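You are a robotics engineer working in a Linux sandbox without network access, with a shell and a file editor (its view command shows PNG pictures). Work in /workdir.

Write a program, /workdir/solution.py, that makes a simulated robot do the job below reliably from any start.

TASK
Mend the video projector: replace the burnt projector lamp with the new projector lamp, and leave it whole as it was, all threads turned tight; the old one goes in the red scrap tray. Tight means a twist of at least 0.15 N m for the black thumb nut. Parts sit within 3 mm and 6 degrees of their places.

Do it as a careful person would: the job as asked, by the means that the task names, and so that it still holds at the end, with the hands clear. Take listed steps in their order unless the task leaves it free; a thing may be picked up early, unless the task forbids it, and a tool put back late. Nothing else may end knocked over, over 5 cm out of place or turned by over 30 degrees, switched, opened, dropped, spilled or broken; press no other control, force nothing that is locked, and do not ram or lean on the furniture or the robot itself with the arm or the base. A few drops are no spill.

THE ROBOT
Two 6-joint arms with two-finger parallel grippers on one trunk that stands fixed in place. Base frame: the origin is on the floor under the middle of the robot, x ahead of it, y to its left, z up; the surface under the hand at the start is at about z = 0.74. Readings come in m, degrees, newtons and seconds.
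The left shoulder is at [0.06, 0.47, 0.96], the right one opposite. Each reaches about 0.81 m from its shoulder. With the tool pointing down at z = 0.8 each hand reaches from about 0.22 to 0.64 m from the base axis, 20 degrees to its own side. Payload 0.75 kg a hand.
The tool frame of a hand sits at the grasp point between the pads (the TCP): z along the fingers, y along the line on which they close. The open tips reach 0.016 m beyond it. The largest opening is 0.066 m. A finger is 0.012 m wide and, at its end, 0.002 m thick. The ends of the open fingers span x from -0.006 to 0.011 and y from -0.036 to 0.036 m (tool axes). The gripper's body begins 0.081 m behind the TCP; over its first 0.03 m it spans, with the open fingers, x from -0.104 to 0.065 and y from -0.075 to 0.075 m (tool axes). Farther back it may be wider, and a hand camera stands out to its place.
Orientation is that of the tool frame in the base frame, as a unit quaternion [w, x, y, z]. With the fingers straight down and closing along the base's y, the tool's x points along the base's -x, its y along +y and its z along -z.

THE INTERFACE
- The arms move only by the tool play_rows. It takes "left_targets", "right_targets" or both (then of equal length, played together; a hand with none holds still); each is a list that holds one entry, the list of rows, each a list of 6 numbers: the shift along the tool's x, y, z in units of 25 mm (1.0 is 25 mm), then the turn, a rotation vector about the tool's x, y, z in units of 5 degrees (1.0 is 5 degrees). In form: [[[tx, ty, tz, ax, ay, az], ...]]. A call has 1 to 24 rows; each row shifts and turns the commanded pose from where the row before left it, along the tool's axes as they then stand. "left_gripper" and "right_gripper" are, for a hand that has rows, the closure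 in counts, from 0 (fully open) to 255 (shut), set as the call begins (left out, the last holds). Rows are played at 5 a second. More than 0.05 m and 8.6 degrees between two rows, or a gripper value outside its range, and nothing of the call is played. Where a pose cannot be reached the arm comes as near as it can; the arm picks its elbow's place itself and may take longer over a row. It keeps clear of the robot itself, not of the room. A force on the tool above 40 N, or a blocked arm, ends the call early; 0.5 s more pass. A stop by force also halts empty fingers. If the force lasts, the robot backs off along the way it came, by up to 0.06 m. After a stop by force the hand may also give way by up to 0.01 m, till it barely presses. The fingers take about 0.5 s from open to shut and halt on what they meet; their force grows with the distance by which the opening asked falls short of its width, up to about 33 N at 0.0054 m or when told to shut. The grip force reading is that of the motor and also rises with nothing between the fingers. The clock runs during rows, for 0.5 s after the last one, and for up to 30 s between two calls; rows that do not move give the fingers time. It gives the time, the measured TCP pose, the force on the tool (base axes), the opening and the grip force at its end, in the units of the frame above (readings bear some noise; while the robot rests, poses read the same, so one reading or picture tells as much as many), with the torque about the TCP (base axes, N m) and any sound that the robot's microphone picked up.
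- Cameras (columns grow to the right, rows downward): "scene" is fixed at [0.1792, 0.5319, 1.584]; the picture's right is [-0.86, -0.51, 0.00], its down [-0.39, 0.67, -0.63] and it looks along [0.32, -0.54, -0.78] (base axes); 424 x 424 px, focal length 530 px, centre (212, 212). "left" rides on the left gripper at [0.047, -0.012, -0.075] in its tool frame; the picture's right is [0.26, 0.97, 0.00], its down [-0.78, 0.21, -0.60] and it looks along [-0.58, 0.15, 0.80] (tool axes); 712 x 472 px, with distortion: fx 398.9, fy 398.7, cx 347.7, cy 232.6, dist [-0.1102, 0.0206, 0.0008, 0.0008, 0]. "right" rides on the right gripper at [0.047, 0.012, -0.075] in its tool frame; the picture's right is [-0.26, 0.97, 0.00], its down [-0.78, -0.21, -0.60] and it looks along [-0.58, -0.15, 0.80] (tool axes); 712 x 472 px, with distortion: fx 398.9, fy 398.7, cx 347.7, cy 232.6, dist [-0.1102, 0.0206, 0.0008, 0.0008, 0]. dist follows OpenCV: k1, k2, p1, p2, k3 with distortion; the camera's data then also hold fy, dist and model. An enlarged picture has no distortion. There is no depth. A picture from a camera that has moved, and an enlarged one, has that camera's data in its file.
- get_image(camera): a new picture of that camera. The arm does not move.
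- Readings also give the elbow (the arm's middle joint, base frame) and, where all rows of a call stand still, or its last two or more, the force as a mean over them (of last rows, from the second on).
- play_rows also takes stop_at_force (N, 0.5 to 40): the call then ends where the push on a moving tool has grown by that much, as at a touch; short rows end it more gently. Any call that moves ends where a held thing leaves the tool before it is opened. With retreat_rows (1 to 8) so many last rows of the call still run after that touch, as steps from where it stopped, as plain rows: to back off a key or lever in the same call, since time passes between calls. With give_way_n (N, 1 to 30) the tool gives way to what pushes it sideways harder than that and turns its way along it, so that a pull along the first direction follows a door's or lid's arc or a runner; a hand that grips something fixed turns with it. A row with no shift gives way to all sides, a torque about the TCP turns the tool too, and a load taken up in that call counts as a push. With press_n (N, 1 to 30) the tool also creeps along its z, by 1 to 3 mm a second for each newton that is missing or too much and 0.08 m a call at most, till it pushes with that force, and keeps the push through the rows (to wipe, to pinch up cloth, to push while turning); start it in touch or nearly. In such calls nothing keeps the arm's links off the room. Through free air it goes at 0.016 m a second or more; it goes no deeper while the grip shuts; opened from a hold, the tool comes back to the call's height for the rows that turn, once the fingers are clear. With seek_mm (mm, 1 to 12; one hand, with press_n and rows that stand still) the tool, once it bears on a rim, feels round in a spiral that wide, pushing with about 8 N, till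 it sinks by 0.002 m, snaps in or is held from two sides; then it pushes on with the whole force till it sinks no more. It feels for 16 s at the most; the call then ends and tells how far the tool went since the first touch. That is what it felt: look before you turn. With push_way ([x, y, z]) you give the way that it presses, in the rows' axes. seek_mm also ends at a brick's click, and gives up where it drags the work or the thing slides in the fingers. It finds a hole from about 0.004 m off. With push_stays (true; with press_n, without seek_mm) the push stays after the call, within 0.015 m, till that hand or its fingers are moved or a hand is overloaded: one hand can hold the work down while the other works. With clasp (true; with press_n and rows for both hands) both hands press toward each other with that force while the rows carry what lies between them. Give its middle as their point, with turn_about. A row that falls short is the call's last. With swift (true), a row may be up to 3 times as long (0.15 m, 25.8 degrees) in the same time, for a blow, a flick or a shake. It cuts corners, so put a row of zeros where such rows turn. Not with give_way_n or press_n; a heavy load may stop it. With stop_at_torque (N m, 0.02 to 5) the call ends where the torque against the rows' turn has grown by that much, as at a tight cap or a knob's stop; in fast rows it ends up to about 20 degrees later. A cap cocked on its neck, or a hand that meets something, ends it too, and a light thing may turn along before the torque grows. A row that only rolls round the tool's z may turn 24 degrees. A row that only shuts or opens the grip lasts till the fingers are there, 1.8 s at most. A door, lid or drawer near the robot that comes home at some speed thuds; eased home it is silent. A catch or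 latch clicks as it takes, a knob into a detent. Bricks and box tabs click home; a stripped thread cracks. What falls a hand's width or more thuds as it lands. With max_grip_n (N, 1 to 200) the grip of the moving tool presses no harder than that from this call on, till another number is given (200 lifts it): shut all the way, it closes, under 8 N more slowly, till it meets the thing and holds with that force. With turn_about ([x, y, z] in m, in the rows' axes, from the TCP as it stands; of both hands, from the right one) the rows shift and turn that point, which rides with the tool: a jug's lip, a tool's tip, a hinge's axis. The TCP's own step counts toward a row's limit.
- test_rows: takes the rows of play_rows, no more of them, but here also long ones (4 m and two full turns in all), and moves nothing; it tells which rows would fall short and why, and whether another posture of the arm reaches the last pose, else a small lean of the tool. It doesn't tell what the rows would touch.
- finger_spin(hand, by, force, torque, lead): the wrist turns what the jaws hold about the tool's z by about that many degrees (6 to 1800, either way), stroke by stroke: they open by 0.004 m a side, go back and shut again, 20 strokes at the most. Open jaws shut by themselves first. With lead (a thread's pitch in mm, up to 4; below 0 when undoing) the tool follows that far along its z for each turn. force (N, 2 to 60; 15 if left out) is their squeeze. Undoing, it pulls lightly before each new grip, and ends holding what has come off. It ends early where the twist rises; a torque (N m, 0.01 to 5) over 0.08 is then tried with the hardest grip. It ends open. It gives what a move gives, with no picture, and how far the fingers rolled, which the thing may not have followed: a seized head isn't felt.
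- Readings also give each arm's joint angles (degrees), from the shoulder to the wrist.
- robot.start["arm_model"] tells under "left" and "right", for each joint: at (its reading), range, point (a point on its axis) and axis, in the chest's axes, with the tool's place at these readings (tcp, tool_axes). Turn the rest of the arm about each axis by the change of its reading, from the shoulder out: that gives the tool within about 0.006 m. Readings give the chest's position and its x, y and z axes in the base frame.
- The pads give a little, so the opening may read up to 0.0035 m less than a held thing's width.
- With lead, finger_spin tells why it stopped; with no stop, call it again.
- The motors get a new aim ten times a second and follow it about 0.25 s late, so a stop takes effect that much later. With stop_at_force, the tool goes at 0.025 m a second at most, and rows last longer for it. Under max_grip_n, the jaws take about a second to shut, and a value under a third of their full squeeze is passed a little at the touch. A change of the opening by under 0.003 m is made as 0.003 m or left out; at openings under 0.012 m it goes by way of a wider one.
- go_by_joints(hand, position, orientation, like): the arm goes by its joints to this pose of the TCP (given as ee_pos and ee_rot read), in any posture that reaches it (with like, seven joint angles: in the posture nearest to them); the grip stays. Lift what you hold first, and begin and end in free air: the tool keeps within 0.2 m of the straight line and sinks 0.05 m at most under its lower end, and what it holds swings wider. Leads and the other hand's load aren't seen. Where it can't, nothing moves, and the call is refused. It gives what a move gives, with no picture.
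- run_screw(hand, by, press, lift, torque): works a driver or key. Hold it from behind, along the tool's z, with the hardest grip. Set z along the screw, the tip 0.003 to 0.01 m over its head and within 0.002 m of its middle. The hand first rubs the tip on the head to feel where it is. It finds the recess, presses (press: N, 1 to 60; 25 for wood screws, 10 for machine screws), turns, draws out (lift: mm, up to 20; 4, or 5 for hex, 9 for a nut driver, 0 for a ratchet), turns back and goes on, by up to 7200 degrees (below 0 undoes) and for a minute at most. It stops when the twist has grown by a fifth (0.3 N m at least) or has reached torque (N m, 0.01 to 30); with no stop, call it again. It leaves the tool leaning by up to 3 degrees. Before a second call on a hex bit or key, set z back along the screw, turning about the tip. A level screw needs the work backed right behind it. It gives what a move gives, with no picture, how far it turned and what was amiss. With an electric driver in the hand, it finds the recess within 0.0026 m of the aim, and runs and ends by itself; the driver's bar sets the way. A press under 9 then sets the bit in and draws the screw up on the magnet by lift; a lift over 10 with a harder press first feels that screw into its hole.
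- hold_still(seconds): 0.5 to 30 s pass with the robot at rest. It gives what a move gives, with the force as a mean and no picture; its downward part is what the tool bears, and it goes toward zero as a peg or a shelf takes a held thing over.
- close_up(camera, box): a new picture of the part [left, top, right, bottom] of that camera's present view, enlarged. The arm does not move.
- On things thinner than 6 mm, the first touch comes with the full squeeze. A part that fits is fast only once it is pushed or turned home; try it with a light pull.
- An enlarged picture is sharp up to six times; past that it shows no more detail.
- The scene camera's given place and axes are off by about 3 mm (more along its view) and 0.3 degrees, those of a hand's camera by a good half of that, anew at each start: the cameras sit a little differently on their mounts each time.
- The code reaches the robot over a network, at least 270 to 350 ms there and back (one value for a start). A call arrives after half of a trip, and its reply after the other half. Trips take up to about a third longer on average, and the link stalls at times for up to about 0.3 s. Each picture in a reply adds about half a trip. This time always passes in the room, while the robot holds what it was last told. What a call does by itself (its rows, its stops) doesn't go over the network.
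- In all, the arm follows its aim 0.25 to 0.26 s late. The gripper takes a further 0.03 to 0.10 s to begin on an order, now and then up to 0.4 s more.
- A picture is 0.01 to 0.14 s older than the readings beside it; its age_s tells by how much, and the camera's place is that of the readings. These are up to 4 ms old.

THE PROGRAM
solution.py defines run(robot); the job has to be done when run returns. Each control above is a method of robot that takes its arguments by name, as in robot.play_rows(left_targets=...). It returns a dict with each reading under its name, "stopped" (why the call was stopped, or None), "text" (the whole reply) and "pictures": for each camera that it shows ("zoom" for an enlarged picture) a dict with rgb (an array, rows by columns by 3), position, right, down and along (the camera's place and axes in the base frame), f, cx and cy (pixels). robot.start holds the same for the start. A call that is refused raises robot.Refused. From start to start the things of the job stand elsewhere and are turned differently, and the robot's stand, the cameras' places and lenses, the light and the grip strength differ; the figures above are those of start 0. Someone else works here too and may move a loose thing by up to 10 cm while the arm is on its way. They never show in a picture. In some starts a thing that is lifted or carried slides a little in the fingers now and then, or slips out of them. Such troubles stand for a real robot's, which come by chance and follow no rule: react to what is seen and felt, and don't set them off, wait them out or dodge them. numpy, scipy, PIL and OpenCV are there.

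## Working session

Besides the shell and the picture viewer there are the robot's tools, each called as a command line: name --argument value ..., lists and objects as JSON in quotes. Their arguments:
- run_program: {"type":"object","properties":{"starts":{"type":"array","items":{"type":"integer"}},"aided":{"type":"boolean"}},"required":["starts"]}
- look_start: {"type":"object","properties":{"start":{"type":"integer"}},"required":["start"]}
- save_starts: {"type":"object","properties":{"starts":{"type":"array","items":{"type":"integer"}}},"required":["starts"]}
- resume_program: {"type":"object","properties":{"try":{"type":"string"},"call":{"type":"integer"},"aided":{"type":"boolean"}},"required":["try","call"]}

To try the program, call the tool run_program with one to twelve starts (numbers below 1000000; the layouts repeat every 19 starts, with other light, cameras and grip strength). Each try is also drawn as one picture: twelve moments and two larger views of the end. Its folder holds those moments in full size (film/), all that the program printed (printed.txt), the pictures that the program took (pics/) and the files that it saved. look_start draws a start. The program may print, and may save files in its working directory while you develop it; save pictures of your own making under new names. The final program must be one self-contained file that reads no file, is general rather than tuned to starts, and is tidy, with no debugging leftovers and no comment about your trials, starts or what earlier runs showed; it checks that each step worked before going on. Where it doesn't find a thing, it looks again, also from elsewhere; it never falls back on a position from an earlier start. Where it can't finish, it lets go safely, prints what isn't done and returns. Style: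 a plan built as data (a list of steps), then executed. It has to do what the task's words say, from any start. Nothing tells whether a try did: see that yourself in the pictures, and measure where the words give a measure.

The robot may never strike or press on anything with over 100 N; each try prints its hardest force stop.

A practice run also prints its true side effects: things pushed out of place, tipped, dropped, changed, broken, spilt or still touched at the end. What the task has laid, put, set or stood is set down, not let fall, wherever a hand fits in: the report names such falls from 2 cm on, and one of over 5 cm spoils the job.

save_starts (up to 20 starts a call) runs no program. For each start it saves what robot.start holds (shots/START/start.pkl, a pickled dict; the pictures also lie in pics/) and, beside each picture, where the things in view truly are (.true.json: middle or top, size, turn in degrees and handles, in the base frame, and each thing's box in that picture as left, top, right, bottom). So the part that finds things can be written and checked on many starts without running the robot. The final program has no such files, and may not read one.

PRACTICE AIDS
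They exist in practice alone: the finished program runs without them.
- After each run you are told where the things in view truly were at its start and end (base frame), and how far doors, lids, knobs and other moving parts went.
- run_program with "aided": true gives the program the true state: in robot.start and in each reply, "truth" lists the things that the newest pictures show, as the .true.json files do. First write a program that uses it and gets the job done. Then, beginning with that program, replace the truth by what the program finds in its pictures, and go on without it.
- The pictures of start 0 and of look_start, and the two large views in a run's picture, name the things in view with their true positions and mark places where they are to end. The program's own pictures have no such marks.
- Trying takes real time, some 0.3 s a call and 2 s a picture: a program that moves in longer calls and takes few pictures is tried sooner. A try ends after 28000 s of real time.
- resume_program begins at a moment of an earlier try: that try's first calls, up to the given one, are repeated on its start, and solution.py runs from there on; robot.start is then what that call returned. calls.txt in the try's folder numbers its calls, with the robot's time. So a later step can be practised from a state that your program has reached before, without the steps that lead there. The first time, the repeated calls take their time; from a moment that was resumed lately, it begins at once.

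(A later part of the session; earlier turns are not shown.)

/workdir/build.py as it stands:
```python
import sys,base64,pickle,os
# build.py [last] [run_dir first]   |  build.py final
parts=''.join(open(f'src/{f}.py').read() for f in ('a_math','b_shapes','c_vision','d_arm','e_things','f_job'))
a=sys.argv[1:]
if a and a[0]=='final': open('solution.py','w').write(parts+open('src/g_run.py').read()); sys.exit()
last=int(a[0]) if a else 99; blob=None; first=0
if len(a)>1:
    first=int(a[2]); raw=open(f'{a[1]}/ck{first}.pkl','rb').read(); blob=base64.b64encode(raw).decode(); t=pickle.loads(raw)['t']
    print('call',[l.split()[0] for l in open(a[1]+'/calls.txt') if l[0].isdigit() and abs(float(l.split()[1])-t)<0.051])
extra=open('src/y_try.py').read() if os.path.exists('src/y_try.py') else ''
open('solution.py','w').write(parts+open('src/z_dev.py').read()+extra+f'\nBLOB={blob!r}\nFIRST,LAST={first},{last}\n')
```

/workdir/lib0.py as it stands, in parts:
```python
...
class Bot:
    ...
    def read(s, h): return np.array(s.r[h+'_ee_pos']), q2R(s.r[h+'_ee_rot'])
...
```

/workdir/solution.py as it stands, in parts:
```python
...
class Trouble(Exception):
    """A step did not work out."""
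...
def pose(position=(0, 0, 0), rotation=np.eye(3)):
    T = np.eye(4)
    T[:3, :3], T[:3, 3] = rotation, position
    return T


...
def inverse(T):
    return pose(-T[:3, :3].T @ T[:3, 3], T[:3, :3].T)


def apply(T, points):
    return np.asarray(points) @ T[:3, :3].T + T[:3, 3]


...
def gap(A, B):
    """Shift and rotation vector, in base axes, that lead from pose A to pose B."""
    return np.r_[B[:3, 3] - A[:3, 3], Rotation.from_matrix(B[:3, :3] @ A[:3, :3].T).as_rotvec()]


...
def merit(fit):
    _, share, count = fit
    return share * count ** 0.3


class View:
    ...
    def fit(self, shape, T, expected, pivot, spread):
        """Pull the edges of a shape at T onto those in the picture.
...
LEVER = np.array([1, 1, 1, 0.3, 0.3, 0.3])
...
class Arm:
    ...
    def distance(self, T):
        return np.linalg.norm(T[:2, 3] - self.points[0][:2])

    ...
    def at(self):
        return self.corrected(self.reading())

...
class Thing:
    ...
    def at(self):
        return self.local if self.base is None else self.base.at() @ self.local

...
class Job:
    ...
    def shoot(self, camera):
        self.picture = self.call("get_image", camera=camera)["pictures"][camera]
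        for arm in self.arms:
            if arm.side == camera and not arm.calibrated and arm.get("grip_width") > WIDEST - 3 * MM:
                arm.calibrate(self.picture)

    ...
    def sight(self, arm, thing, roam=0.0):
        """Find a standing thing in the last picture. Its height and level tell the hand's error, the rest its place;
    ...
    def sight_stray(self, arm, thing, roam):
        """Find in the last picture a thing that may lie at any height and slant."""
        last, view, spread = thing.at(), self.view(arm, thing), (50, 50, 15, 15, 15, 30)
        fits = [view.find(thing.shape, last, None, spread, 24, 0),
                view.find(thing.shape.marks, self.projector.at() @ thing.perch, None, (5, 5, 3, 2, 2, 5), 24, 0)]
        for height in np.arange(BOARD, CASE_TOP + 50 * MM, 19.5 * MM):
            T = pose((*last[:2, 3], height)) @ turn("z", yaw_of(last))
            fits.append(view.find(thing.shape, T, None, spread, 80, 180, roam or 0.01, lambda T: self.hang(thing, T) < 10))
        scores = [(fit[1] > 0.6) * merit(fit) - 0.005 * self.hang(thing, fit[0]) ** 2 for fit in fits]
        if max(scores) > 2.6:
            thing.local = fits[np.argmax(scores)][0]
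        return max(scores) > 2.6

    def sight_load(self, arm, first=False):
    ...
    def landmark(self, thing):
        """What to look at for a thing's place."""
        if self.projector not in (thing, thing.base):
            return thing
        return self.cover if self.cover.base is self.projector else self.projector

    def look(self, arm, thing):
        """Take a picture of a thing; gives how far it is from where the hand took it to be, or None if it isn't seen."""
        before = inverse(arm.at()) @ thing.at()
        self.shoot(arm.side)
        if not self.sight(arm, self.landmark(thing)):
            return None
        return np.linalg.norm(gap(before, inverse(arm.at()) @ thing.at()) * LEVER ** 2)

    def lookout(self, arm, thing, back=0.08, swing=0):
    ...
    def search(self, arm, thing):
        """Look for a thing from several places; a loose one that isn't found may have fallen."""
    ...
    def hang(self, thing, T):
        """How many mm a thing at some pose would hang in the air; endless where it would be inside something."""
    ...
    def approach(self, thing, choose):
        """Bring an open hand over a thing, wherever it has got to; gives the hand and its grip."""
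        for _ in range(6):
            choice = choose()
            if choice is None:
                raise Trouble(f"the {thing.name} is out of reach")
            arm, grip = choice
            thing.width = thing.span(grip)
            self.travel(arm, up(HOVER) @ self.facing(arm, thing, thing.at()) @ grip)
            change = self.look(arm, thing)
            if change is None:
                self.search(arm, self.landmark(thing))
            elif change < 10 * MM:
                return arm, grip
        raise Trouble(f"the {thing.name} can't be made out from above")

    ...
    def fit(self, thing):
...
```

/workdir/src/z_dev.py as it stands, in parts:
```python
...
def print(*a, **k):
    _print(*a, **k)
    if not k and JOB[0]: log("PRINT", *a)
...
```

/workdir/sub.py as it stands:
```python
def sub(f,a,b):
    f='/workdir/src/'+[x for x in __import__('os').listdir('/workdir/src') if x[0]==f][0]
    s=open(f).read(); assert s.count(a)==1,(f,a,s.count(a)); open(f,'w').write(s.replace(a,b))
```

```bash
cd /workdir && for r in runs/024_start*; do echo "== $r"; grep -B1 -E "   stray" $r/log.txt | grep -v '^--' | sed -E 's/ err .*//' | paste - - | awk '{print}' | cut -c1-230 | head -40; done 2>/dev/null | python3 -c "
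import sys,re
for l in sys.stdin:
    if l.startswith('=='): print(l.strip()); continue
    print(re.sub(r'\s+',' ',l.strip())[:200])
" | head -150
```

```text
== runs/024_start209
207.4 v018 sight r right nut 0.26/20 0.29/23 0.00/0 0.00/0 0.00/0 0.00/0 0.00/0 0.38/30 0.40/31 FAIL 209.8 stray [-15.8 -66.4 24.6][ 1.9 32.3 41.8] tilt 32
209.8 grip right nut ('right', 0, 0) 212.8 stray [-18.2 -68.3 29.3][-4.1 44.1 41.4] tilt 43
212.8 grip right nut ('right', 0, 0) 214.8 stray [-17.8 -68.0 27.9][-5.3 42.4 36.6] tilt 42
214.8 v021 sight r right nut 0.86/67 0.36/28 0.00/0 0.00/0 0.00/0 0.00/0 0.00/0 0.63/49 0.91/71 OK 217.2 stray [-15.4 -66.8 24.8][-4.2 31.9 37.4] tilt 32
223.1 grip right nut ('right', 0, 0) 224.5 stray [-18.2 -68.2 29.6][-6.9 44.2 35.3] tilt 44
224.5 grip right nut ('right', 0, 0) 226.5 stray [-17.2 -67.6 26.9][-8.2 40.2 29.0] tilt 41
226.5 grip right nut ('right', 0, 0) 228.5 stray [-17.1 -67.6 26.9][-8.7 40.4 28.1] tilt 41
228.5 v025 sight r right nut 0.87/68 0.28/22 0.00/0 0.00/0 0.00/0 0.00/0 0.00/0 0.88/69 0.64/50 OK 230.9 stray [-15.2 -66.6 24.7][-7.0 30.6 27.9] tilt 31
236.9 grip right nut ('right', 0, 0) 238.1 stray [-17.1 -67.4 28.0][-11.5 40.9 23.3] tilt 42
238.1 grip right nut ('right', 0, 0) 240.1 stray [-18.2 -68.4 29.3][-10.9 42.4 24.2] tilt 43
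240.1 v028 sight r right nut 0.79/62 0.40/31 0.00/0 0.00/0 0.00/0 0.00/0 0.00/0 0.59/46 0.60/47 OK 242.5 stray [-15.1 -66.7 24.6][-8.6 31.3 23.1] tilt 32
248.3 grip right nut ('right', 0, 0) 249.7 stray [-18.3 -68.3 29.7][-12.5 42.2 21.3] tilt 44
249.7 grip right nut ('right', 0, 0) 251.7 stray [-16.4 -67.2 26.6][-9.9 38.7 24.5] tilt 40
251.7 v031 sight r right nut 0.86/67 0.38/30 0.00/0 0.00/0 0.00/0 0.00/0 0.00/0 0.90/70 0.60/47 OK 254.1 stray [-17.1 -67.7 28.8][-8.4 32.9 25.0] tilt 34
260.1 grip right nut ('right', 0, 0) 261.5 stray [-17.9 -67.9 29.2][-11.7 42.1 22.4] tilt 43
261.5 grip right nut ('right', 0, 0) 263.5 stray [-18.3 -68.3 29.7][-11.8 42.7 22.5] tilt 44
263.5 v034 sight r right nut 0.85/66 0.38/30 0.00/0 0.00/0 0.00/0 0.00/0 0.00/0 0.63/49 0.60/47 OK 265.9 stray [-15.7 -67.0 25.6][-8.9 31.8 22.6] tilt 33
== runs/024_start210
210.3 grip right nut ('right', 0, 0) 211.5 stray [ -0.2 -56.0 25.4][ 0.2 -0.2 0.1] tilt 0
211.5 grip right nut ('right', 0, 0) 213.6 stray [ 0.5 -55.7 26.5][-0.1 -0.2 0.2] tilt 0
213.6 v019 sight r right nut 0.99/77 1.00/78 0.00/0 0.00/0 0.00/0 0.00/0 0.00/0 0.99/77 1.00/78 OK 216.0 stray [ -0.3 -55.9 25.5][-1.0 0.6 -6.8] tilt 1
221.9 grip right nut ('right', 0, 0) 223.1 stray [ 0.9 -55.3 26.2][ 5.0 -7.7 -6.3] tilt 9
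223.1 grip right nut ('right', 0, 0) 225.0 stray [ 0.8 -55.4 26.1][ 5.7 -7.3 -11.6] tilt 9
225.0 v022 sight r right nut 1.00/78 1.00/78 0.00/0 0.00/0 0.00/0 0.00/0 0.00/0 1.00/78 1.00/78 OK 227.4 stray [ 0.1 -56.1 25.6][-1.2 -0.7 -3.7] tilt 1
233.3 grip right nut ('right', 0, 0) 234.5 stray [ -0.2 -55.9 25.5][ 0.0 -0.2 0.2] tilt 0
234.5 v024 sight r right nut 0.99/77 1.00/78 0.00/0 0.00/0 0.00/0 0.00/0 0.00/0 0.97/76 0.99/77 OK 237.1 stray [ 0.3 -55.7 26.1][-0.3 -0.1 -0.2] tilt 0
458.4 grip left nut ('left', 12, 0) 459.7 stray [-0.3 56.1 26.5][ 0.7 1.6 -51.4] tilt 2
459.7 grip left nut ('left', 6, 0) 461.9 stray [ 0.0 56.2 27.0][ 0.0 -0.0 -0.0] tilt 0
461.9 grip left nut ('left', 6, 0) 463.8 stray [ 0.2 56.2 26.7][ 1.3 -0.4 -5.0] tilt 1
463.8 v043 sight l left nut 0.86/67 0.86/67 0.00/0 0.00/0 0.00/0 0.00/0 0.00/0 0.85/66 0.82/64 OK 466.2 stray [ 0.2 56.5 27.1][ 0.9 -0.1 5.3] tilt 1
472.0 grip left nut ('left', 6, 0) 473.3 stray [-0.1 56.3 26.4][ 1.6 -0.3 13.7] tilt 2
473.3 grip left nut ('left', 6, 0) 475.2 stray [ 0.2 55.8 26.4][ 0.3 -0.1 24.6] tilt 0
475.2 grip left nut ('left', 6, 0) 477.1 stray [-0.1 55.9 26.6][-0.1 0.5 22.8] tilt 1
477.1 v047 sight l left nut 0.83/65 0.83/65 0.00/0 0.00/0 0.00/0 0.00/0 0.00/0 0.82/64 0.79/62 OK 479.6 stray [ 0.2 56.3 27.0][-0.0 0.6 23.6] tilt 1
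548.5 grip cover ('right', 12, 0) 549.8 stray [-0.4 0.1 0.3][-0.3 -0.1 0.1] tilt 0
549.8 grip cover ('right', 3, 0) 552.7 stray [ 0.5 -1.4 -0.1][-0.2 -0.1 0.2] tilt 0
552.7 v056 sight r cover 0.96/286 0.95/212 0.00/0 0.00/0 0.00/0 0.00/0 0.96/286 0.36/100 0.17/40 OK 555.6 stray [ 0.2 -0.9 0.2][-0.2 0.1 0.2] tilt 0
614.0 grip bar ('right', 9, 0) 615.2 stray [ 0.1 0.3 -0.2][ 0.1 -0.2 -0.1] tilt 0
615.2 grip bar ('right', 0, 0) 617.7 stray [-0.4 -1.0 0.4][-0.4 0.1 -0.1] tilt 0
617.7 v064 sight r bar 0.85/131 0.86/133 0.00/0 0.00/0 0.00/0 0.00/0 0.86/133 0.69/106 0.38/51 OK 620.5 stray [ 0.3 -0.6 0.8][-0.1 -0.2 -0.3] tilt 0
679.9 grip old lamp ('right', 3, 90) 681.2 stray [ -1.0 -0.5 -52.3][-0.1 0.2 1.2] tilt 0
681.2 grip old lamp ('right', 0, 90) 684.1 stray [ 0.1 0.2 -53.7][-0.2 0.1 0.8] tilt 0
684.1 v072 sight r old lamp 0.98/87 0.98/46 0.00/0 0.00/0 0.57/60 0.37/38 0.49/42 0.30/40 0.30/26 OK 687.2 stray [ -0.2 0.9 -53.6][0.8 0.6 1.1] tilt 1
706.8 grip old lamp ('right', 3, 90) 708.1 stray [ -1.1 -0.5 -52.1][0.0 0.3 0.6] tilt 0
708.1 grip old lamp ('right', 0, 90) 710.9 stray [ -0.3 -0.2 -53.6][-0.5 0.1 0.1] tilt 0
710.9 v075 sight r old lamp 0.98/82 0.98/46 0.00/0 0.00/0 0.61/64 0.48/46 0.30/41 0.36/50 0.52/39 OK 714.1 stray [ -0.0 -0.0 -53.5][-0.1 -0.0 0.1] tilt 0
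791.4 grip new lamp ('left', 0, -90) 793.0 stray [ 19.6 277.3 -78.2][-0.4 0.8 40.6] tilt 1
793.0 grip new lamp ('left', 0, -90) 796.5 stray [ 20.6 278.9 -78.1][-0.1 0.3 41.1] tilt 0
796.5 v085 sight l new lamp 0.95/190 0.00/0 0.95/190 0.00/0 0.11/24 0.00/0 0.16/30 0.00/0 0.00/0 OK 800.4 stray [ 20.9 279.6 -78.1][-0.1 0.2 41.3] tilt 0
941.5 grip bar ('right', 3, 0) 942.8 stray [-165.7 -31.5 -77.7][ 0.3 -0.4 0.1] tilt 0
942.8 grip bar ('right', 3, 0) 945.9 stray [-165.0 -30.7 -76.8][ 0.4 -0.4 0.1] tilt 1
945.9 v100 sight r bar 0.99/152 0.32/12 0.99/152 0.13/15 0.14/16 0.24/41 0.37/34 0.00/0 0.00/0 OK 949.9 stray [-165.2 -31.6 -78.3][-0.3 -0.2 -0.3] tilt 0
1022.4 grip cover ('right', 3, 0) 1023.7 stray [ -91.1 -179.2 -78.0][0.2 0.1 0.0] tilt 0
1023.7 grip cover ('right', 3, 0) 1026.7 stray [ -90.6 -180.2 -77.8][-0.1 0.1 -0.1] tilt 0
1026.7 v110 sight r cover 1.00/299 0.00/0 1.00/299 0.38/91 0.24/74 0.25/55 0.35/77 0.00/0 0.00/0 OK 1030.8 stray [ -90.4 -180.2 -78.1][-0.0 0.1 -0.3] tilt 0
1102.2 grip right nut ('right', 0, 0) 1103.6 stray [-176.1 -161.5 -75.1][ 0.3 -6.4 53.0] tilt 6
1103.6 grip right nut ('right', 0, 0) 1105.8 stray [-175.2 -160.3 -77.3][ 1.3 -5.6 53.0] tilt 6
1105.8 v120 sight r right nut 0.99/77 0.00/0 1.00/78 0.00/0 0.00/0 0.00/0 0.00/0 0.00/0 0.00/0 OK 1108.2 stray [-174.4 -160.0 -78.2][ 1.9 -10.8 49.5] tilt 11
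== runs/024_start212
222.4 v020 sight r right nut 0.42/33 0.29/23 0.76/59 0.65/30 0.58/36 0.49/34 0.47/21 0.40/30 0.45/33 FAIL 225.5 stray [ -92.6 -102.0 -73.6][ 8.7 2.2 36.6] tilt 9
225.5 grip right nut ('right', 21, 45) 230.5 stray [ -85.1 -110.1 -80.1][-2.8 -0.7 47.7] tilt 3
230.5 grip right nut ('right', 15, 45) 232.5 stray [ -87.1 -110.1 -80.8][-2.0 -0.7 56.8] tilt 2
232.5 grip right nut ('right', 15, 45) 234.5 stray [ -86.5 -109.8 -80.3][-1.4 -3.6 59.1] tilt 4
243.0 grip right nut ('right', 15, 45) 244.3 stray [ -86.9 -109.5 -80.9][-0.3 -1.9 61.2] tilt 2
244.3 v026 sight r right nut 0.86/67 0.37/10 0.82/64 0.00/0 0.00/0 0.00/0 0.44/31 0.00/0 0.00/0 OK 246.8 stray [ -87.2 -109.5 -81.1][ 1.0 -0.4 48.3] tilt 1
252.8 grip right nut ('right', 15, 45) 254.1 stray [ -87.2 -109.8 -80.9][-0.3 -0.7 49.6] tilt 1
254.1 v028 sight r right nut 0.81/63 0.69/22 0.78/61 0.00/0 0.00/0 0.37/29 0.27/21 0.00/0 0.00/0 OK 256.6 stray [ -87.2 -109.8 -80.9][-0.1 -0.8 56.9] tilt 1
262.5 grip right nut ('right', 15, 45) 263.9 stray [ -86.9 -109.7 -80.1][ 1.6 -0.6 58.3] tilt 2
263.9 v030 sight r right nut 0.77/60 0.33/8 0.76/59 0.00/0 0.00/0 0.00/0 0.45/35 0.00/0 0.00/0 OK 266.4 stray [ -87.2 -110.4 -80.2][-1.5 -0.2 58.4] tilt 1
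489.0 grip left nut ('right', 0, 0) 490.2 stray [ 0.5 56.1 27.0][ 0.5 -7.5 48.3] tilt 7
490.2 grip left nut ('right', 0, 0) 492.4 stray [ 0.1 56.0 25.7][ 0.1 -0.1 0.1] tilt 0
492.4 grip left nut ('right', 0, 0) 494.4 stray [ 0.1 56.1 26.1][ 0.2 -0.0 0.1] tilt 0
494.4 v049 sight r left nut 0.99/77 1.00/78 0.00/0 0.00/0 0.00/0 0.00/0 0.00/0 1.00/78 0.97/76 OK 496.9 stray [ 0.4 56.3 26.2][ 1.1 -0.5 -1.3] tilt 1
557.6 grip cover ('right', 0, 0) 558.9 stray [-0.6 -1.2 -0.2][-0.0 0.4 0.7] tilt 0
558.9 grip cover ('right', 0, 0) 561.7 stray [-0.3 -0.6 0.2][-0.1 -0.0 0.2] tilt 0
561.7 v058 sight r cover 0.93/306 0.96/231 0.00/0 0.00/0 0.00/0 0.00/0 0.94/307 0.32/96 0.21/56 OK 564.7 stray [-0.2 -0.2 0.1][ 0.0 -0.1 0.1] tilt 0
624.9 grip bar ('right', 0, 0) 626.1 stray [ 0.1 -0.8 -0.5][-0.0 -1.1 0.1] tilt 1
626.1 grip bar ('right', 0, 0) 628.8 stray [ 0.7 -0.4 -0.5][-0.4 -0.5 -0.2] tilt 1
628.8 v067 sight r bar 0.75/115 0.75/116 0.00/0 0.00/0 0.00/0 0.00/0 0.75/115 0.52/65 0.31/46 OK 631.7 stray [ 0.8 -0.3 -0.0][-0.0 -0.5 -0.2] tilt 1
693.3 grip old lamp ('right', 0, 90) 694.6 stray [ -1.4 0.3 -52.1][0.0 0.2 0.6] tilt 0
694.6 grip old lamp ('right', 0, 90) 697.6 stray [ 0.5 0.6 -54.4][-0.4 -0.4 0.3] tilt 1
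697.6 v075 sight r old lamp 0.98/81 1.00/47 0.00/0 0.00/0 0.57/64 0.38/44 0.45/41 0.30/43 0.42/40 OK 700.9 stray [ 0.3 1.0 -53.9][ 0.5 -0.2 0.4] tilt 1
777.7 grip new lamp ('left', 0, -90) 779.6 stray [ 13.5 284.5 -77.9][-0.1 0.3 76.4] tilt 0
779.6 grip new lamp ('left', 0, -90) 783.3 stray [ 14.2 285.2 -77.5][-0.1 0.2 76.9] tilt 0
783.3 v085 sight l new lamp 0.94/187 0.00/0 0.94/187 0.00/0 0.00/0 0.00/0 0.00/0 0.00/0 0.00/0 OK 787.3 stray [ 14.8 285.4 -78.3][-0.1 -0.0 77.1] tilt 0
924.7 grip bar ('right', 0, 0) 926.0 stray [-164.9 -2.5 -77.8][-0.3 -1.0 -0.1] tilt 1
926.0 grip bar ('right', 0, 0) 928.9 stray [-164.8 -2.5 -77.8][-0.1 -0.5 -0.2] tilt 1
928.9 v100 sight r bar 0.97/150 0.38/10 0.97/150 0.24/36 0.17/24 0.21/29 0.23/33 0.00/0 0.00/0 OK 932.4 stray [-164.4 -2.3 -78.1][-0.4 -0.7 -0.4] tilt 1
1010.8 grip cover ('right', 0, 0) 1012.0 stray [ -92.6 -179.9 -77.8][0.3 0.2 0.0] tilt 0
1012.0 grip cover ('right', 0, 0) 1014.9 stray [ -91.2 -181.1 -78.1][-0.1 -0.0 -0.4] tilt 0
1014.9 v110 sight r cover 1.00/328 0.00/0 1.00/328 0.27/85 0.21/62 0.18/48 0.32/69 0.00/0 0.00/0 OK 1019.0 stray [ -91.5 -180.8 -78.3][-0.1 0.1 -0.3] tilt 0
1113.5 grip right nut ('right', 0, 0) 1114.8 stray [-184.0 -163.8 -73.9][-3.1 -7.3 38.1] tilt 8
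1114.8 grip right nut ('right', 0, 0) 1117.2 stray [-182.6 -163.7 -76.6][ -1.1 -11.6 40.4] tilt 11
1117.2 v122 sight r right nut 1.00/78 0.00/0 1.00/78 0.00/0 0.00/0 0.00/0 0.00/0 0.00/0 0.00/0 OK 1119.8 stray [-181.8 -163.2 -78.0][ 0.1 -15.2 38.9] tilt 15
1196.1 grip right nut ('right', 0, 0) 1198.1 stray [ 0.5 -56.3 17.8][ 1.7 -7.5 -0.2] tilt 8
1198.1 grip right nut ('right', 0, 0) 1200.1 stray [ 1.3 -56.3 17.7][ 2.0 -9.3 -2.1] tilt 9
1200.1 v131 sight r right nut 1.00/78 1.00/78 0.00/0 0.00/0 0.00/0 0.00/0 0.00/0 1.00/78 0.99/77 OK 1202.6 stray [ 1.7 -55.9 17.3][ 3.3 -12.0 -1.9] tilt 12
1247.8 v141 sight r right nut 0.65/51 0.58/45 0.74/58 0.54/31 0.44/34 0.63/49 0.74/58 0.60/47 0.64/50 FAIL 1251.4 stray [194.4 152.8 -78.4][16.6 3.9 0.7] tilt 17
== runs/024_start214
275.6 v022 sight l right nut 0.00/0 0.00/0 0.00/0 0.00/0 0.00/0 0.00/0 0.44/12 0.52/30 0.83/53 FAIL 279.9 stray [ 6.2 -274.3 -67.6][ 8.2 22.4 -50.7] tilt 23
290.5 v024 sight r right nut 0.42/33 0.00/0 0.58/45 0.41/32 0.00/0 0.00/0 0.00/0 0.00/0 0.00/0 FAIL 296.4 stray [ 121.5 -323.1 -83.7][ 9.9 -6.2 -47.0] tilt 11
359.9 v039 sight r right nut 0.47/37 0.00/0 0.54/42 0.53/41 0.00/0 0.00/0 0.00/0 0.00/0 0.00/0 FAIL 363.2 stray [ 125.7 -324.2 -87.8][ -7.0 -6.6 -49.7] tilt 9
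375.7 v042 sight r right nut 0.47/37 0.00/0 0.59/46 0.54/42 0.00/0 0.00/0 0.00/0 0.00/0 0.00/0 FAIL 378.9 stray [ 127.8 -323.4 -90.7][ 0.8 -7.8 -50.0] tilt 8
417.8 v051 sight r right nut 0.53/41 0.00/0 0.91/21 0.46/36 0.00/0 0.00/0 0.00/0 0.00/0 0.00/0 FAIL 421.1 stray [ 303.3 -144.5 -69.8][-13.4 22.7 -49.1] tilt 26
== runs/024_start215
210.7 grip right nut ('right', 0, 0) 212.0 stray [ 0.4 -56.4 26.8][-0.7 -5.0 28.9] tilt 5
212.0 grip right nut ('right', 0, 0) 214.1 stray [ 0.6 -55.7 27.3][ 1.1 -8.4 27.7] tilt 8
214.1 v019 sight r right nut 1.00/78 0.99/77 0.00/0 0.00/0 0.00/0 0.00/0 0.00/0 0.97/76 1.00/78 OK 216.8 stray [ 1.3 -55.5 27.4][ 1.8 -10.7 27.0] tilt 11
459.9 grip left nut ('right', 9, 0) 461.2 stray [-0.7 56.6 26.1][ 0.1 -0.1 0.0] tilt 0
461.2 grip left nut ('right', 6, 0) 463.4 stray [-0.5 57.0 27.0][ 0.2 -0.1 -0.1] tilt 0
463.4 v038 sight r left nut 0.99/77 1.00/78 0.00/0 0.00/0 0.00/0 0.00/0 0.00/0 0.97/76 0.99/77 OK 465.9 stray [-0.4 56.7 27.1][-1.5 -1.5 -5.6] tilt 2
472.7 grip left nut ('right', 6, 0) 474.0 stray [-0.2 57.4 26.4][ 2.9 -3.0 6.1] tilt 4
474.0 grip left nut ('right', 6, 0) 476.0 stray [ 0.7 57.9 27.4][ 5.4 -10.4 13.5] tilt 12
476.0 grip left nut ('right', 6, 0) 478.0 stray [-0.5 57.0 27.0][ 0.1 -0.1 -0.0] tilt 0
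478.0 grip left nut ('right', 6, 0) 479.9 stray [-0.7 56.8 27.0][ 0.0 -0.2 -0.0] tilt 0
479.9 v043 sight r left nut 0.97/76 0.99/77 0.00/0 0.00/0 0.00/0 0.00/0 0.00/0 0.97/76 0.97/76 OK 482.4 stray [-0.3 57.4 26.3][ 2.1 -1.4 -13.5] tilt 2
489.3 grip left nut ('right', 6, 0) 490.6 stray [-0.7 56.7 26.9][ 0.0 -0.1 -0.2] tilt 0
490.6 grip left nut ('right', 6, 0) 492.7 stray [ 0.6 57.7 27.2][ 6.2 -8.1 -2.3] tilt 10
492.7 grip left nut ('right', 6, 0) 494.6 stray [ 0.9 57.6 27.6][ 5.8 -10.0 -1.1] tilt 12
494.6 v047 sight r left nut 1.00/78 0.99/77 0.00/0 0.00/0 0.00/0 0.00/0 0.00/0 0.97/76 1.00/78 OK 497.1 stray [-0.7 56.8 27.2][-0.1 -0.1 -0.2] tilt 0
503.6 grip left nut ('right', 6, 0) 505.0 stray [-0.4 57.1 26.7][ 1.9 -2.2 -9.0] tilt 3
505.0 grip left nut ('right', 6, 0) 506.9 stray [-0.6 57.1 26.7][ 0.1 -0.1 -0.0] tilt 0
506.9 grip left nut ('right', 6, 0) 508.9 stray [-0.8 57.1 26.7][ 0.0 -0.0 0.0] tilt 0
508.9 v051 sight r left nut 0.97/76 0.99/77 0.00/0 0.00/0 0.00/0 0.00/0 0.00/0 0.97/76 0.99/77 OK 511.5 stray [-0.6 57.5 27.1][ 2.4 -0.2 4.5] tilt 2
580.3 grip cover ('right', 0, 0) 581.5 stray [ 3.2 0.0 14.9][ -0.1 -18.2 0.2] tilt 18
581.5 grip cover ('right', 0, 0) 584.3 stray [ 3.3 -1.6 12.6][ -0.2 -17.9 -0.6] tilt 18
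584.3 v060 sight r cover 0.99/251 0.53/101 0.00/0 0.00/0 0.00/0 0.00/0 0.27/86 0.99/251 0.26/57 OK 587.4 stray [ 3.5 -1.4 12.7][ -0.2 -18.0 -0.5] tilt 18
653.3 grip bar ('right', 0, 0) 654.5 stray [ 0.1 -0.1 21.9][10.2 -8.6 0.3] tilt 13
654.5 grip bar ('right', 0, 0) 657.1 stray [-0.4 -0.0 20.8][10.5 -9.1 0.1] tilt 14
657.1 v069 sight r bar 0.79/121 0.54/83 0.00/0 0.00/0 0.00/0 0.00/0 0.77/119 0.77/118 0.49/76 OK 660.0 stray [ 0.1 0.3 21.0][ 9.8 -7.8 -0.1] tilt 13
724.2 grip old lamp ('right', 0, 90) 725.5 stray [ -1.0 -0.7 -52.1][0.1 0.2 0.6] tilt 0
725.5 grip old lamp ('right', 0, 90) 728.4 stray [ 0.0 0.3 -53.9][-0.3 -0.2 0.1] tilt 0
728.4 v077 sight r old lamp 0.98/105 0.98/46 0.00/0 0.00/0 0.63/67 0.37/41 0.45/41 0.31/43 0.47/43 OK 731.6 stray [ -0.4 -0.0 -53.4][-0.2 -0.1 0.1] tilt 0
815.3 grip new lamp ('left', 6, 0) 819.2 stray [ 95.9 313.6 -83.5][ 0.4 0.2 -17.6] tilt 0
819.2 grip new lamp ('left', 12, -90) 825.7 stray [ 97.8 311.3 -78.7][ 0.1 0.2 -17.6] tilt 0
825.7 v088 sight l new lamp 0.98/186 0.32/33 0.98/186 0.00/0 0.00/0 0.00/0 0.00/0 0.00/0 0.00/0 OK 829.4 stray [ 98.3 311.1 -79.2][ 0.1 0.2 -17.5] tilt 0
983.4 grip bar ('right', 0, 0) 984.7 stray [-166.4 0.8 -78.3][-0.6 -1.6 0.1] tilt 2
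984.7 grip bar ('right', 0, 0) 987.7 stray [-166.1 0.9 -78.5][-0.0 -0.5 0.0] tilt 0
987.7 v104 sight r bar 0.97/150 0.37/10 0.97/150 0.24/37 0.20/22 0.28/37 0.31/36 0.00/0 0.00/0 OK 991.5 stray [-166.0 2.0 -78.0][-0.3 -0.2 -0.1] tilt 0
1061.9 grip cover ('right', 0, 0) 1063.2 stray [ -91.6 -180.4 -78.7][0.1 0.0 0.4] tilt 0
1063.2 grip cover ('right', 0, 0) 1066.1 stray [ -91.3 -180.7 -78.4][-0.0 0.0 0.2] tilt 0
1066.1 v114 sight r cover 1.00/295 0.00/0 1.00/295 0.32/91 0.21/61 0.21/52 0.24/50 0.00/0 0.00/0 OK 1070.2 stray [ -91.3 -180.6 -78.3][-0.1 0.0 0.2] tilt 0
1138.7 grip right nut ('right', 0, 0) 1140.0 stray [-175.3 -162.7 -76.8][ 1.8 -4.5 32.2] tilt 5
1140.0 grip right nut ('right', 0, 0) 1142.3 stray [-174.5 -162.8 -77.5][ 1.7 -8.1 32.8] tilt 8
1142.3 v124 sight r right nut 1.00/78 0.00/0 0.97/76 0.00/0 0.00/0 0.00/0 0.00/0 0.00/0 0.00/0 OK 1144.8 stray [-175.2 -163.0 -78.5][-0.7 -1.2 44.5] tilt 1
== runs/024_start216
222.1 grip right nut ('right', 0, 0) 223.4 stray [ 0.4 -56.5 26.5][-0.3 -6.4 35.1] tilt 6
223.4 grip right nut ('right', 0, 0) 225.5 stray [ 0.5 -55.8 26.8][ 0.7 -8.4 45.7] tilt 8
225.5 grip right nut ('right', 0, 0) 227.4 stray [ 0.7 -55.9 26.9][-0.1 -9.9 45.5] tilt 10Traceback (most recent call last):
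  File "<string>", line 5, in <module>
    print(re.sub(r'\s+',' ',l.strip())[:200])
    ~~~~~^^^^^^^^^^^^^^^^^^^^^^^^^^^^^^^^^^^^
BrokenPipeError: [Errno 32] Broken pipe
```

```bash
cd /workdir && cat dv4.py; cat fake2.py | head -80; ls runs | tail -25
```

```text
import sys,pickle,json,glob,os
exec(''.join(open(f'/workdir/src/{f}.py').read() for f in ('a_math','b_shapes','c_vision','d_arm','e_things','f_job')))
np.set_printoptions(precision=2, suppress=True, linewidth=200, floatmode="fixed")
def ld(f):
    d=pickle.load(open(f,'rb')); d['pic']['rgb']=cv2.imdecode(d['pic']['rgb'],1); return d
def reading(st,side): return pose(st[side+'_ee_pos'], Rotation.from_quat(np.roll(st[side+'_ee_rot'],-1)).as_matrix())
def toolview(pic,st,side): return View(pic,inverse(reading(st,side))@camera_of(pic))
def gam(im,g=0.5): return (255*(im/255.)**g).astype(np.uint8)

def mk(run,v):
    d=ld(f'{run}/v{v:03d}.pkl')
    class R: pass
    r=R(); r.start=pickle.load(open(f'/workdir/shots/0/start.pkl','rb')); j=Job(r); j.state.update(d['state']); j.picture=d['pic']; sn=d['snap']; j.board=sn['board']
    for a in j.arms: a.__dict__.update(sn['arms'][a.side]); a.load=j.things.get(a.load)
    if '019_' in run:
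        for a in j.arms: a.believe(nudged(a.reading(),a.error))
    names={**j.things,**{a.side:a for a in j.arms},None:None}
    for n,(b,T,w) in sn['things'].items(): j.things[n].base,j.things[n].local,j.things[n].width=names[b],T,w
    return j,names.get(d['camera'])
_mk=mk
def mk(run,v):
    j,a=_mk(run,v)
    if j.board is not None and j.tray.local is None: j.tray.local=j.board@at_mm(40,-190)
    return j,a
_mk2=mk
def mk(run,v):
    j,a=_mk2(run,v)
    for n in ld(f'{run}/v{v:03d}.pkl')['snap'].get('astray',[]): j.things[n].astray=True
    return j,a
# randomized dry run of the planning
import sys,json,pickle,os,time,copy
os.chdir('/workdir/tmp')
exec(''.join(open(f'/workdir/src/{f}.py').read() for f in ('a_math','b_shapes','c_vision','d_arm','e_things','f_job')))
class R: pass
rng=np.random.default_rng(int(sys.argv[1])); T0=time.time(); n=0; bad=0; leans=[]; MOVE=float(sys.argv[3])
jobs={}
while time.time()-T0<float(sys.argv[2]):
    s=int(rng.integers(19))
    if s not in jobs:
        r=R(); r.start=pickle.load(open(f'/workdir/shots/{s}/start.pkl','rb')); jobs[s]=Job(r)
    j=copy.copy(jobs[s]); j.things=make_things(); j.projector,j.cover,j.tray=(j.things[k] for k in('projector','cover','tray')); tr={}; j.blocked=[]
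    for a in j.arms: a.load=None; a.error=rng.normal(size=6)*np.r_[.005,.008,.001,np.radians([2.5,1.5,2.5])]
    for cam in ('left','right','scene'): tr.update({t['name']:t for t in json.load(open(f'/workdir/shots/{s}/pics/000_{cam}.true.json'))['things'] if 'centre' in t})
    N=lambda mm,deg=1: twist(rng.normal(size=6)*[mm*MM,mm*MM,0,0,0,np.radians(deg)])
    P=lambda n,z: pose((*tr[n]['centre'][:2],z))@turn('z',tr[n]['yaw']+90)
    j.projector.put(None,P('grey lamp cover',CASE_TOP)@N(3,0.5)); j.board=up(BOARD-CASE_TOP)@j.projector.at(); j.tray.put(None,j.board@at_mm(50,-190)@N(4,2)); j.things['new lamp'].put(None,P('new projector lamp',BOARD)@N(4))
    for k in ("old lamp", "bar", "cover", "right nut", "left nut"): j.things[k].base,j.things[k].local=j.projector,j.things[k].seat
    out=[]; moved=[]
    def pick(t,choose):
        if t.base is None and rng.random()<MOVE and not moved:
            for _ in range(100):
                a=rng.random()*6.3; d=rng.uniform(.03,.1); T=pose((d*np.cos(a),d*np.sin(a),0))@t.at()@turn('z',rng.normal()*10); S=apply(inverse(j.board),t.sole(T))/MM
                if j.crowding(t,t.sole(T))<-10 and S[:,0].min()>-215 and S[:,0].max()<200 and S[:,1].min()>-260 and S[:,1].max()<360: t.local=T; moved.append(1); out.append('MOVED(%d,%d)'%tuple((inverse(j.board)@T)[:2,3]*1e3)); break
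        c=choose()
        if c is None: raise Trouble(t.name+' out of reach')
        a,g=c; t.width=t.span(g); t.base,t.local,a.load=a,twist(rng.normal(size=6)*[.002,0,.002,0,.03,0])@inverse(g),t; out.append(f"{t.name[0]+t.name.split()[-1][0]}:{a.side[0]}{tilt_of(g):.0f}/{t.span(g)*1e3:.0f}"+('' if abs(yaw_of(g)-yaw_of(t.grip))<1 or t.round else 'f')); leans.append(tilt_of(g))
    def sd(a,T,rim=0): a.load.put(None,T@N(2)); a.load=None; out[-1]+='(%d,%d)'%tuple(np.round((inverse(j.board)@T)[:2,3]*1e3))
    def ins(a): a.load.base,a.load.local=j.projector,a.load.perch; a.load=None
    j.pick,j.set_down,j.insert,j.hover=pick,sd,ins,lambda *a: True; j.sight=j.hover; j.offset=lambda *a: np.zeros(6)
    n+=1
    try:
        for act,*k in PLAN:
            if act in('lay_aside','scrap','fit'): getattr(j,act)(j.things[k[0]])
        if len(sys.argv)>4: print(s,' '.join(out))
    except Trouble as e: bad+=1; print(s,' '.join(out),repr(e),flush=True)
print(n,bad,np.percentile(leans,[50,90,99,100]))
021_start115
021_start117
022_start100
022_start102
022_start113
023_start190
023_start193
023_start195
023_start196
023_start197
023_start198
023_start199
023_start201
023_start202
023_start203
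023_start206
023_start208
024_start209
024_start210
024_start212
024_start214
024_start215
024_start216
024_start218
024_start227
```

```bash
cd /workdir && mv src/y_try.py tmp/y_slip2.py && cat > tmp/e19.py <<'EOF'
from sub import sub
sub('f','''        before = inverse(arm.at()) @ thing.at()
        self.shoot(arm.side)
        if not self.sight(arm, self.landmark(thing)):
            return None
        return np.linalg.norm(gap(before, inverse(arm.at()) @ thing.at()) * LEVER ** 2)
''','''        before = apply(inverse(arm.at()), thing.at()[:3, 3])
        self.shoot(arm.side)
        if not self.sight(arm, self.landmark(thing)):
            return None
        return np.linalg.norm(apply(arm.at(), before) - thing.at()[:3, 3])
''')
sub('f','''        scores = [(fit[1] > 0.6) * merit(fit) - 0.005 * self.hang(thing, fit[0]) ** 2 for fit in fits]
        if max(scores) > 2.6:
            thing.local = fits[np.argmax(scores)][0]
        return max(scores) > 2.6
''','''        scores = [(fit[1] > 0.7) * merit(fit) - 0.005 * self.hang(thing, fit[0]) ** 2 for fit in fits]
        if max(scores) < (3.8 if thing is self.cover else 2.7):
            return False
        seen = fits[np.argmax(scores)][0]
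        thing.local = pose(apply(seen, thing.shape.middle) - thing.shape.middle) if thing.round else seen
        return True
''')
sub('f','''            choice = choose()
            if choice is None:
                raise Trouble(f"the {thing.name} is out of reach")
''','''            choice = choose()
            if choice is None:
                self.search(min(self.arms, key=lambda arm: arm.distance(thing.at())), self.landmark(thing))
                choice = choose()
            if choice is None:
                raise Trouble(f"the {thing.name} is out of reach")
''')
EOF
PYTHONPATH=. python3 tmp/e19.py && python3 build.py && python3 -c "
import ast;ast.parse(open('solution.py').read())" && sed -i 's/j.sight=j.hover;/j.sight=j.hover; j.search=j.hover;/' fake2.py && timeout 100 python3 fake2.py 5 60 0.3; for r in 216 218 227; do echo == $r; grep -E "PRINT|INJECT" runs/024_start$r/log.txt | cut -c1-140; done
```

```text
38 0 [ 0. 12. 15. 18.]
== 216
 213.6 INJECT right nut 33  [ -1.4 -57.0  59.0]
 216.7 PRINT Trouble: dropped on purpose.
 229.9 PRINT Trouble: the right nut isn't where it was.
 241.8 PRINT Trouble: the right nut isn't where it was.
 469.9 INJECT left nut 33  [ 0.1 56.1 59.0]
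 472.9 PRINT Trouble: dropped on purpose.
 486.1 PRINT Trouble: the left nut isn't where it was.
 551.6 INJECT cover 34  [-2.6 -2.1 34.4]
 554.5 PRINT Trouble: dropped on purpose.
 621.2 INJECT bar 57  [-0.2  0.1 56.6]
 624.1 PRINT Trouble: dropped on purpose.
 694.4 INJECT old lamp 55  [-1.6 -2.1  3.1]
 697.3 PRINT Trouble: dropped on purpose.
 783.5 INJECT new lamp 74  [-12.3 257.5  -3.4]
 786.5 PRINT Trouble: dropped on purpose.
 934.6 INJECT bar 68  [-164.9   -4.1   -9.1]
 937.5 PRINT Trouble: dropped on purpose.
1012.1 INJECT cover 60  [ -91.3 -180.7  -18.1]
1014.9 PRINT Trouble: dropped on purpose.
1095.0 INJECT right nut 72  [-174.6 -161.7   -6.4]
1097.9 PRINT Trouble: dropped on purpose.
1168.8 INJECT left nut 45  [-179.7 -101.0  -33.2]
1171.7 PRINT Trouble: dropped on purpose.
1183.3 PRINT Trouble: the left nut isn't where it was.
1193.2 PRINT Trouble: the left nut isn't where it was.
== 218
 235.7 INJECT right nut 31  [ -0.8 -56.4  57.7]
 238.7 PRINT Trouble: dropped on purpose.
 250.7 PRINT Trouble: the right nut isn't where it was.
 265.7 PRINT Trouble: the right nut isn't where it was.
 506.6 INJECT left nut 31  [ 0.1 57.2 57.6]
 510.0 PRINT Trouble: dropped on purpose.
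 585.8 INJECT cover 64  [ 0.0  0.3 63.9]
 588.8 PRINT Trouble: dropped on purpose.
 621.0 PRINT Trouble: the left arm was stopped in row 7 (left hand): the held thing left the tool; the commanded pose is now the measured on
 675.5 PRINT Trouble: the cover is out of reach.
 675.5 PRINT Trouble: the cover is out of reach.
 675.5 PRINT Trouble: the cover is out of reach.
 675.5 PRINT Trouble: the cover is out of reach.
 684.9 PRINT Not done 5 lay_aside ['cover']
== 227
 218.8 INJECT right nut 33  [ -0.1 -57.0  59.6]
 221.7 PRINT Trouble: dropped on purpose.
 234.9 PRINT Trouble: the right nut isn't where it was.
 246.0 PRINT Trouble: the right nut isn't where it was.
 257.1 PRINT Trouble: the right nut isn't where it was.
 268.1 PRINT Trouble: the right nut isn't where it was.
 523.3 INJECT left nut 31  [-2.8 55.6 58.2]
 526.2 PRINT Trouble: dropped on purpose.
 537.8 PRINT Trouble: the left nut isn't where it was.
 604.2 INJECT cover 44  [-1.3 -2.0 44.0]
 607.0 PRINT Trouble: dropped on purpose.
 676.6 INJECT bar 37  [-1.6 -0.9 37.2]
 679.5 PRINT Trouble: dropped on purpose.
 745.9 INJECT old lamp 26  [ -1.5  -1.2 -26.5]
 748.5 PRINT Trouble: dropped on purpose.
 834.4 INJECT new lamp 74  [ 13.2 276.2  -3.9]
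 837.3 PRINT Trouble: dropped on purpose.
1055.1 INJECT bar 59  [ -57.2 -166.7  -18.7]
1058.0 PRINT Trouble: dropped on purpose.
1148.2 INJECT cover 69  [-164.9   -2.7   -9.5]
1151.1 PRINT Trouble: dropped on purpose.
1235.3 INJECT right nut 51  [-179.0 -163.3  -27.3]
1238.1 PRINT Trouble: dropped on purpose.
1249.4 PRINT Trouble: the right nut isn't where it was.
1265.1 PRINT Trouble: the right nut isn't where it was.
1274.8 PRINT Trouble: the right nut isn't where it was.
1284.6 PRINT Trouble: the right nut isn't where it was.
1356.3 INJECT left nut 70  [-166.9 -105.5   -7.7]
1359.2 PRINT Trouble: dropped on purpose.
1370.9 PRINT Trouble: the left nut isn't where it was.
1380.8 PRINT Trouble: the left nut isn't where it was.
```

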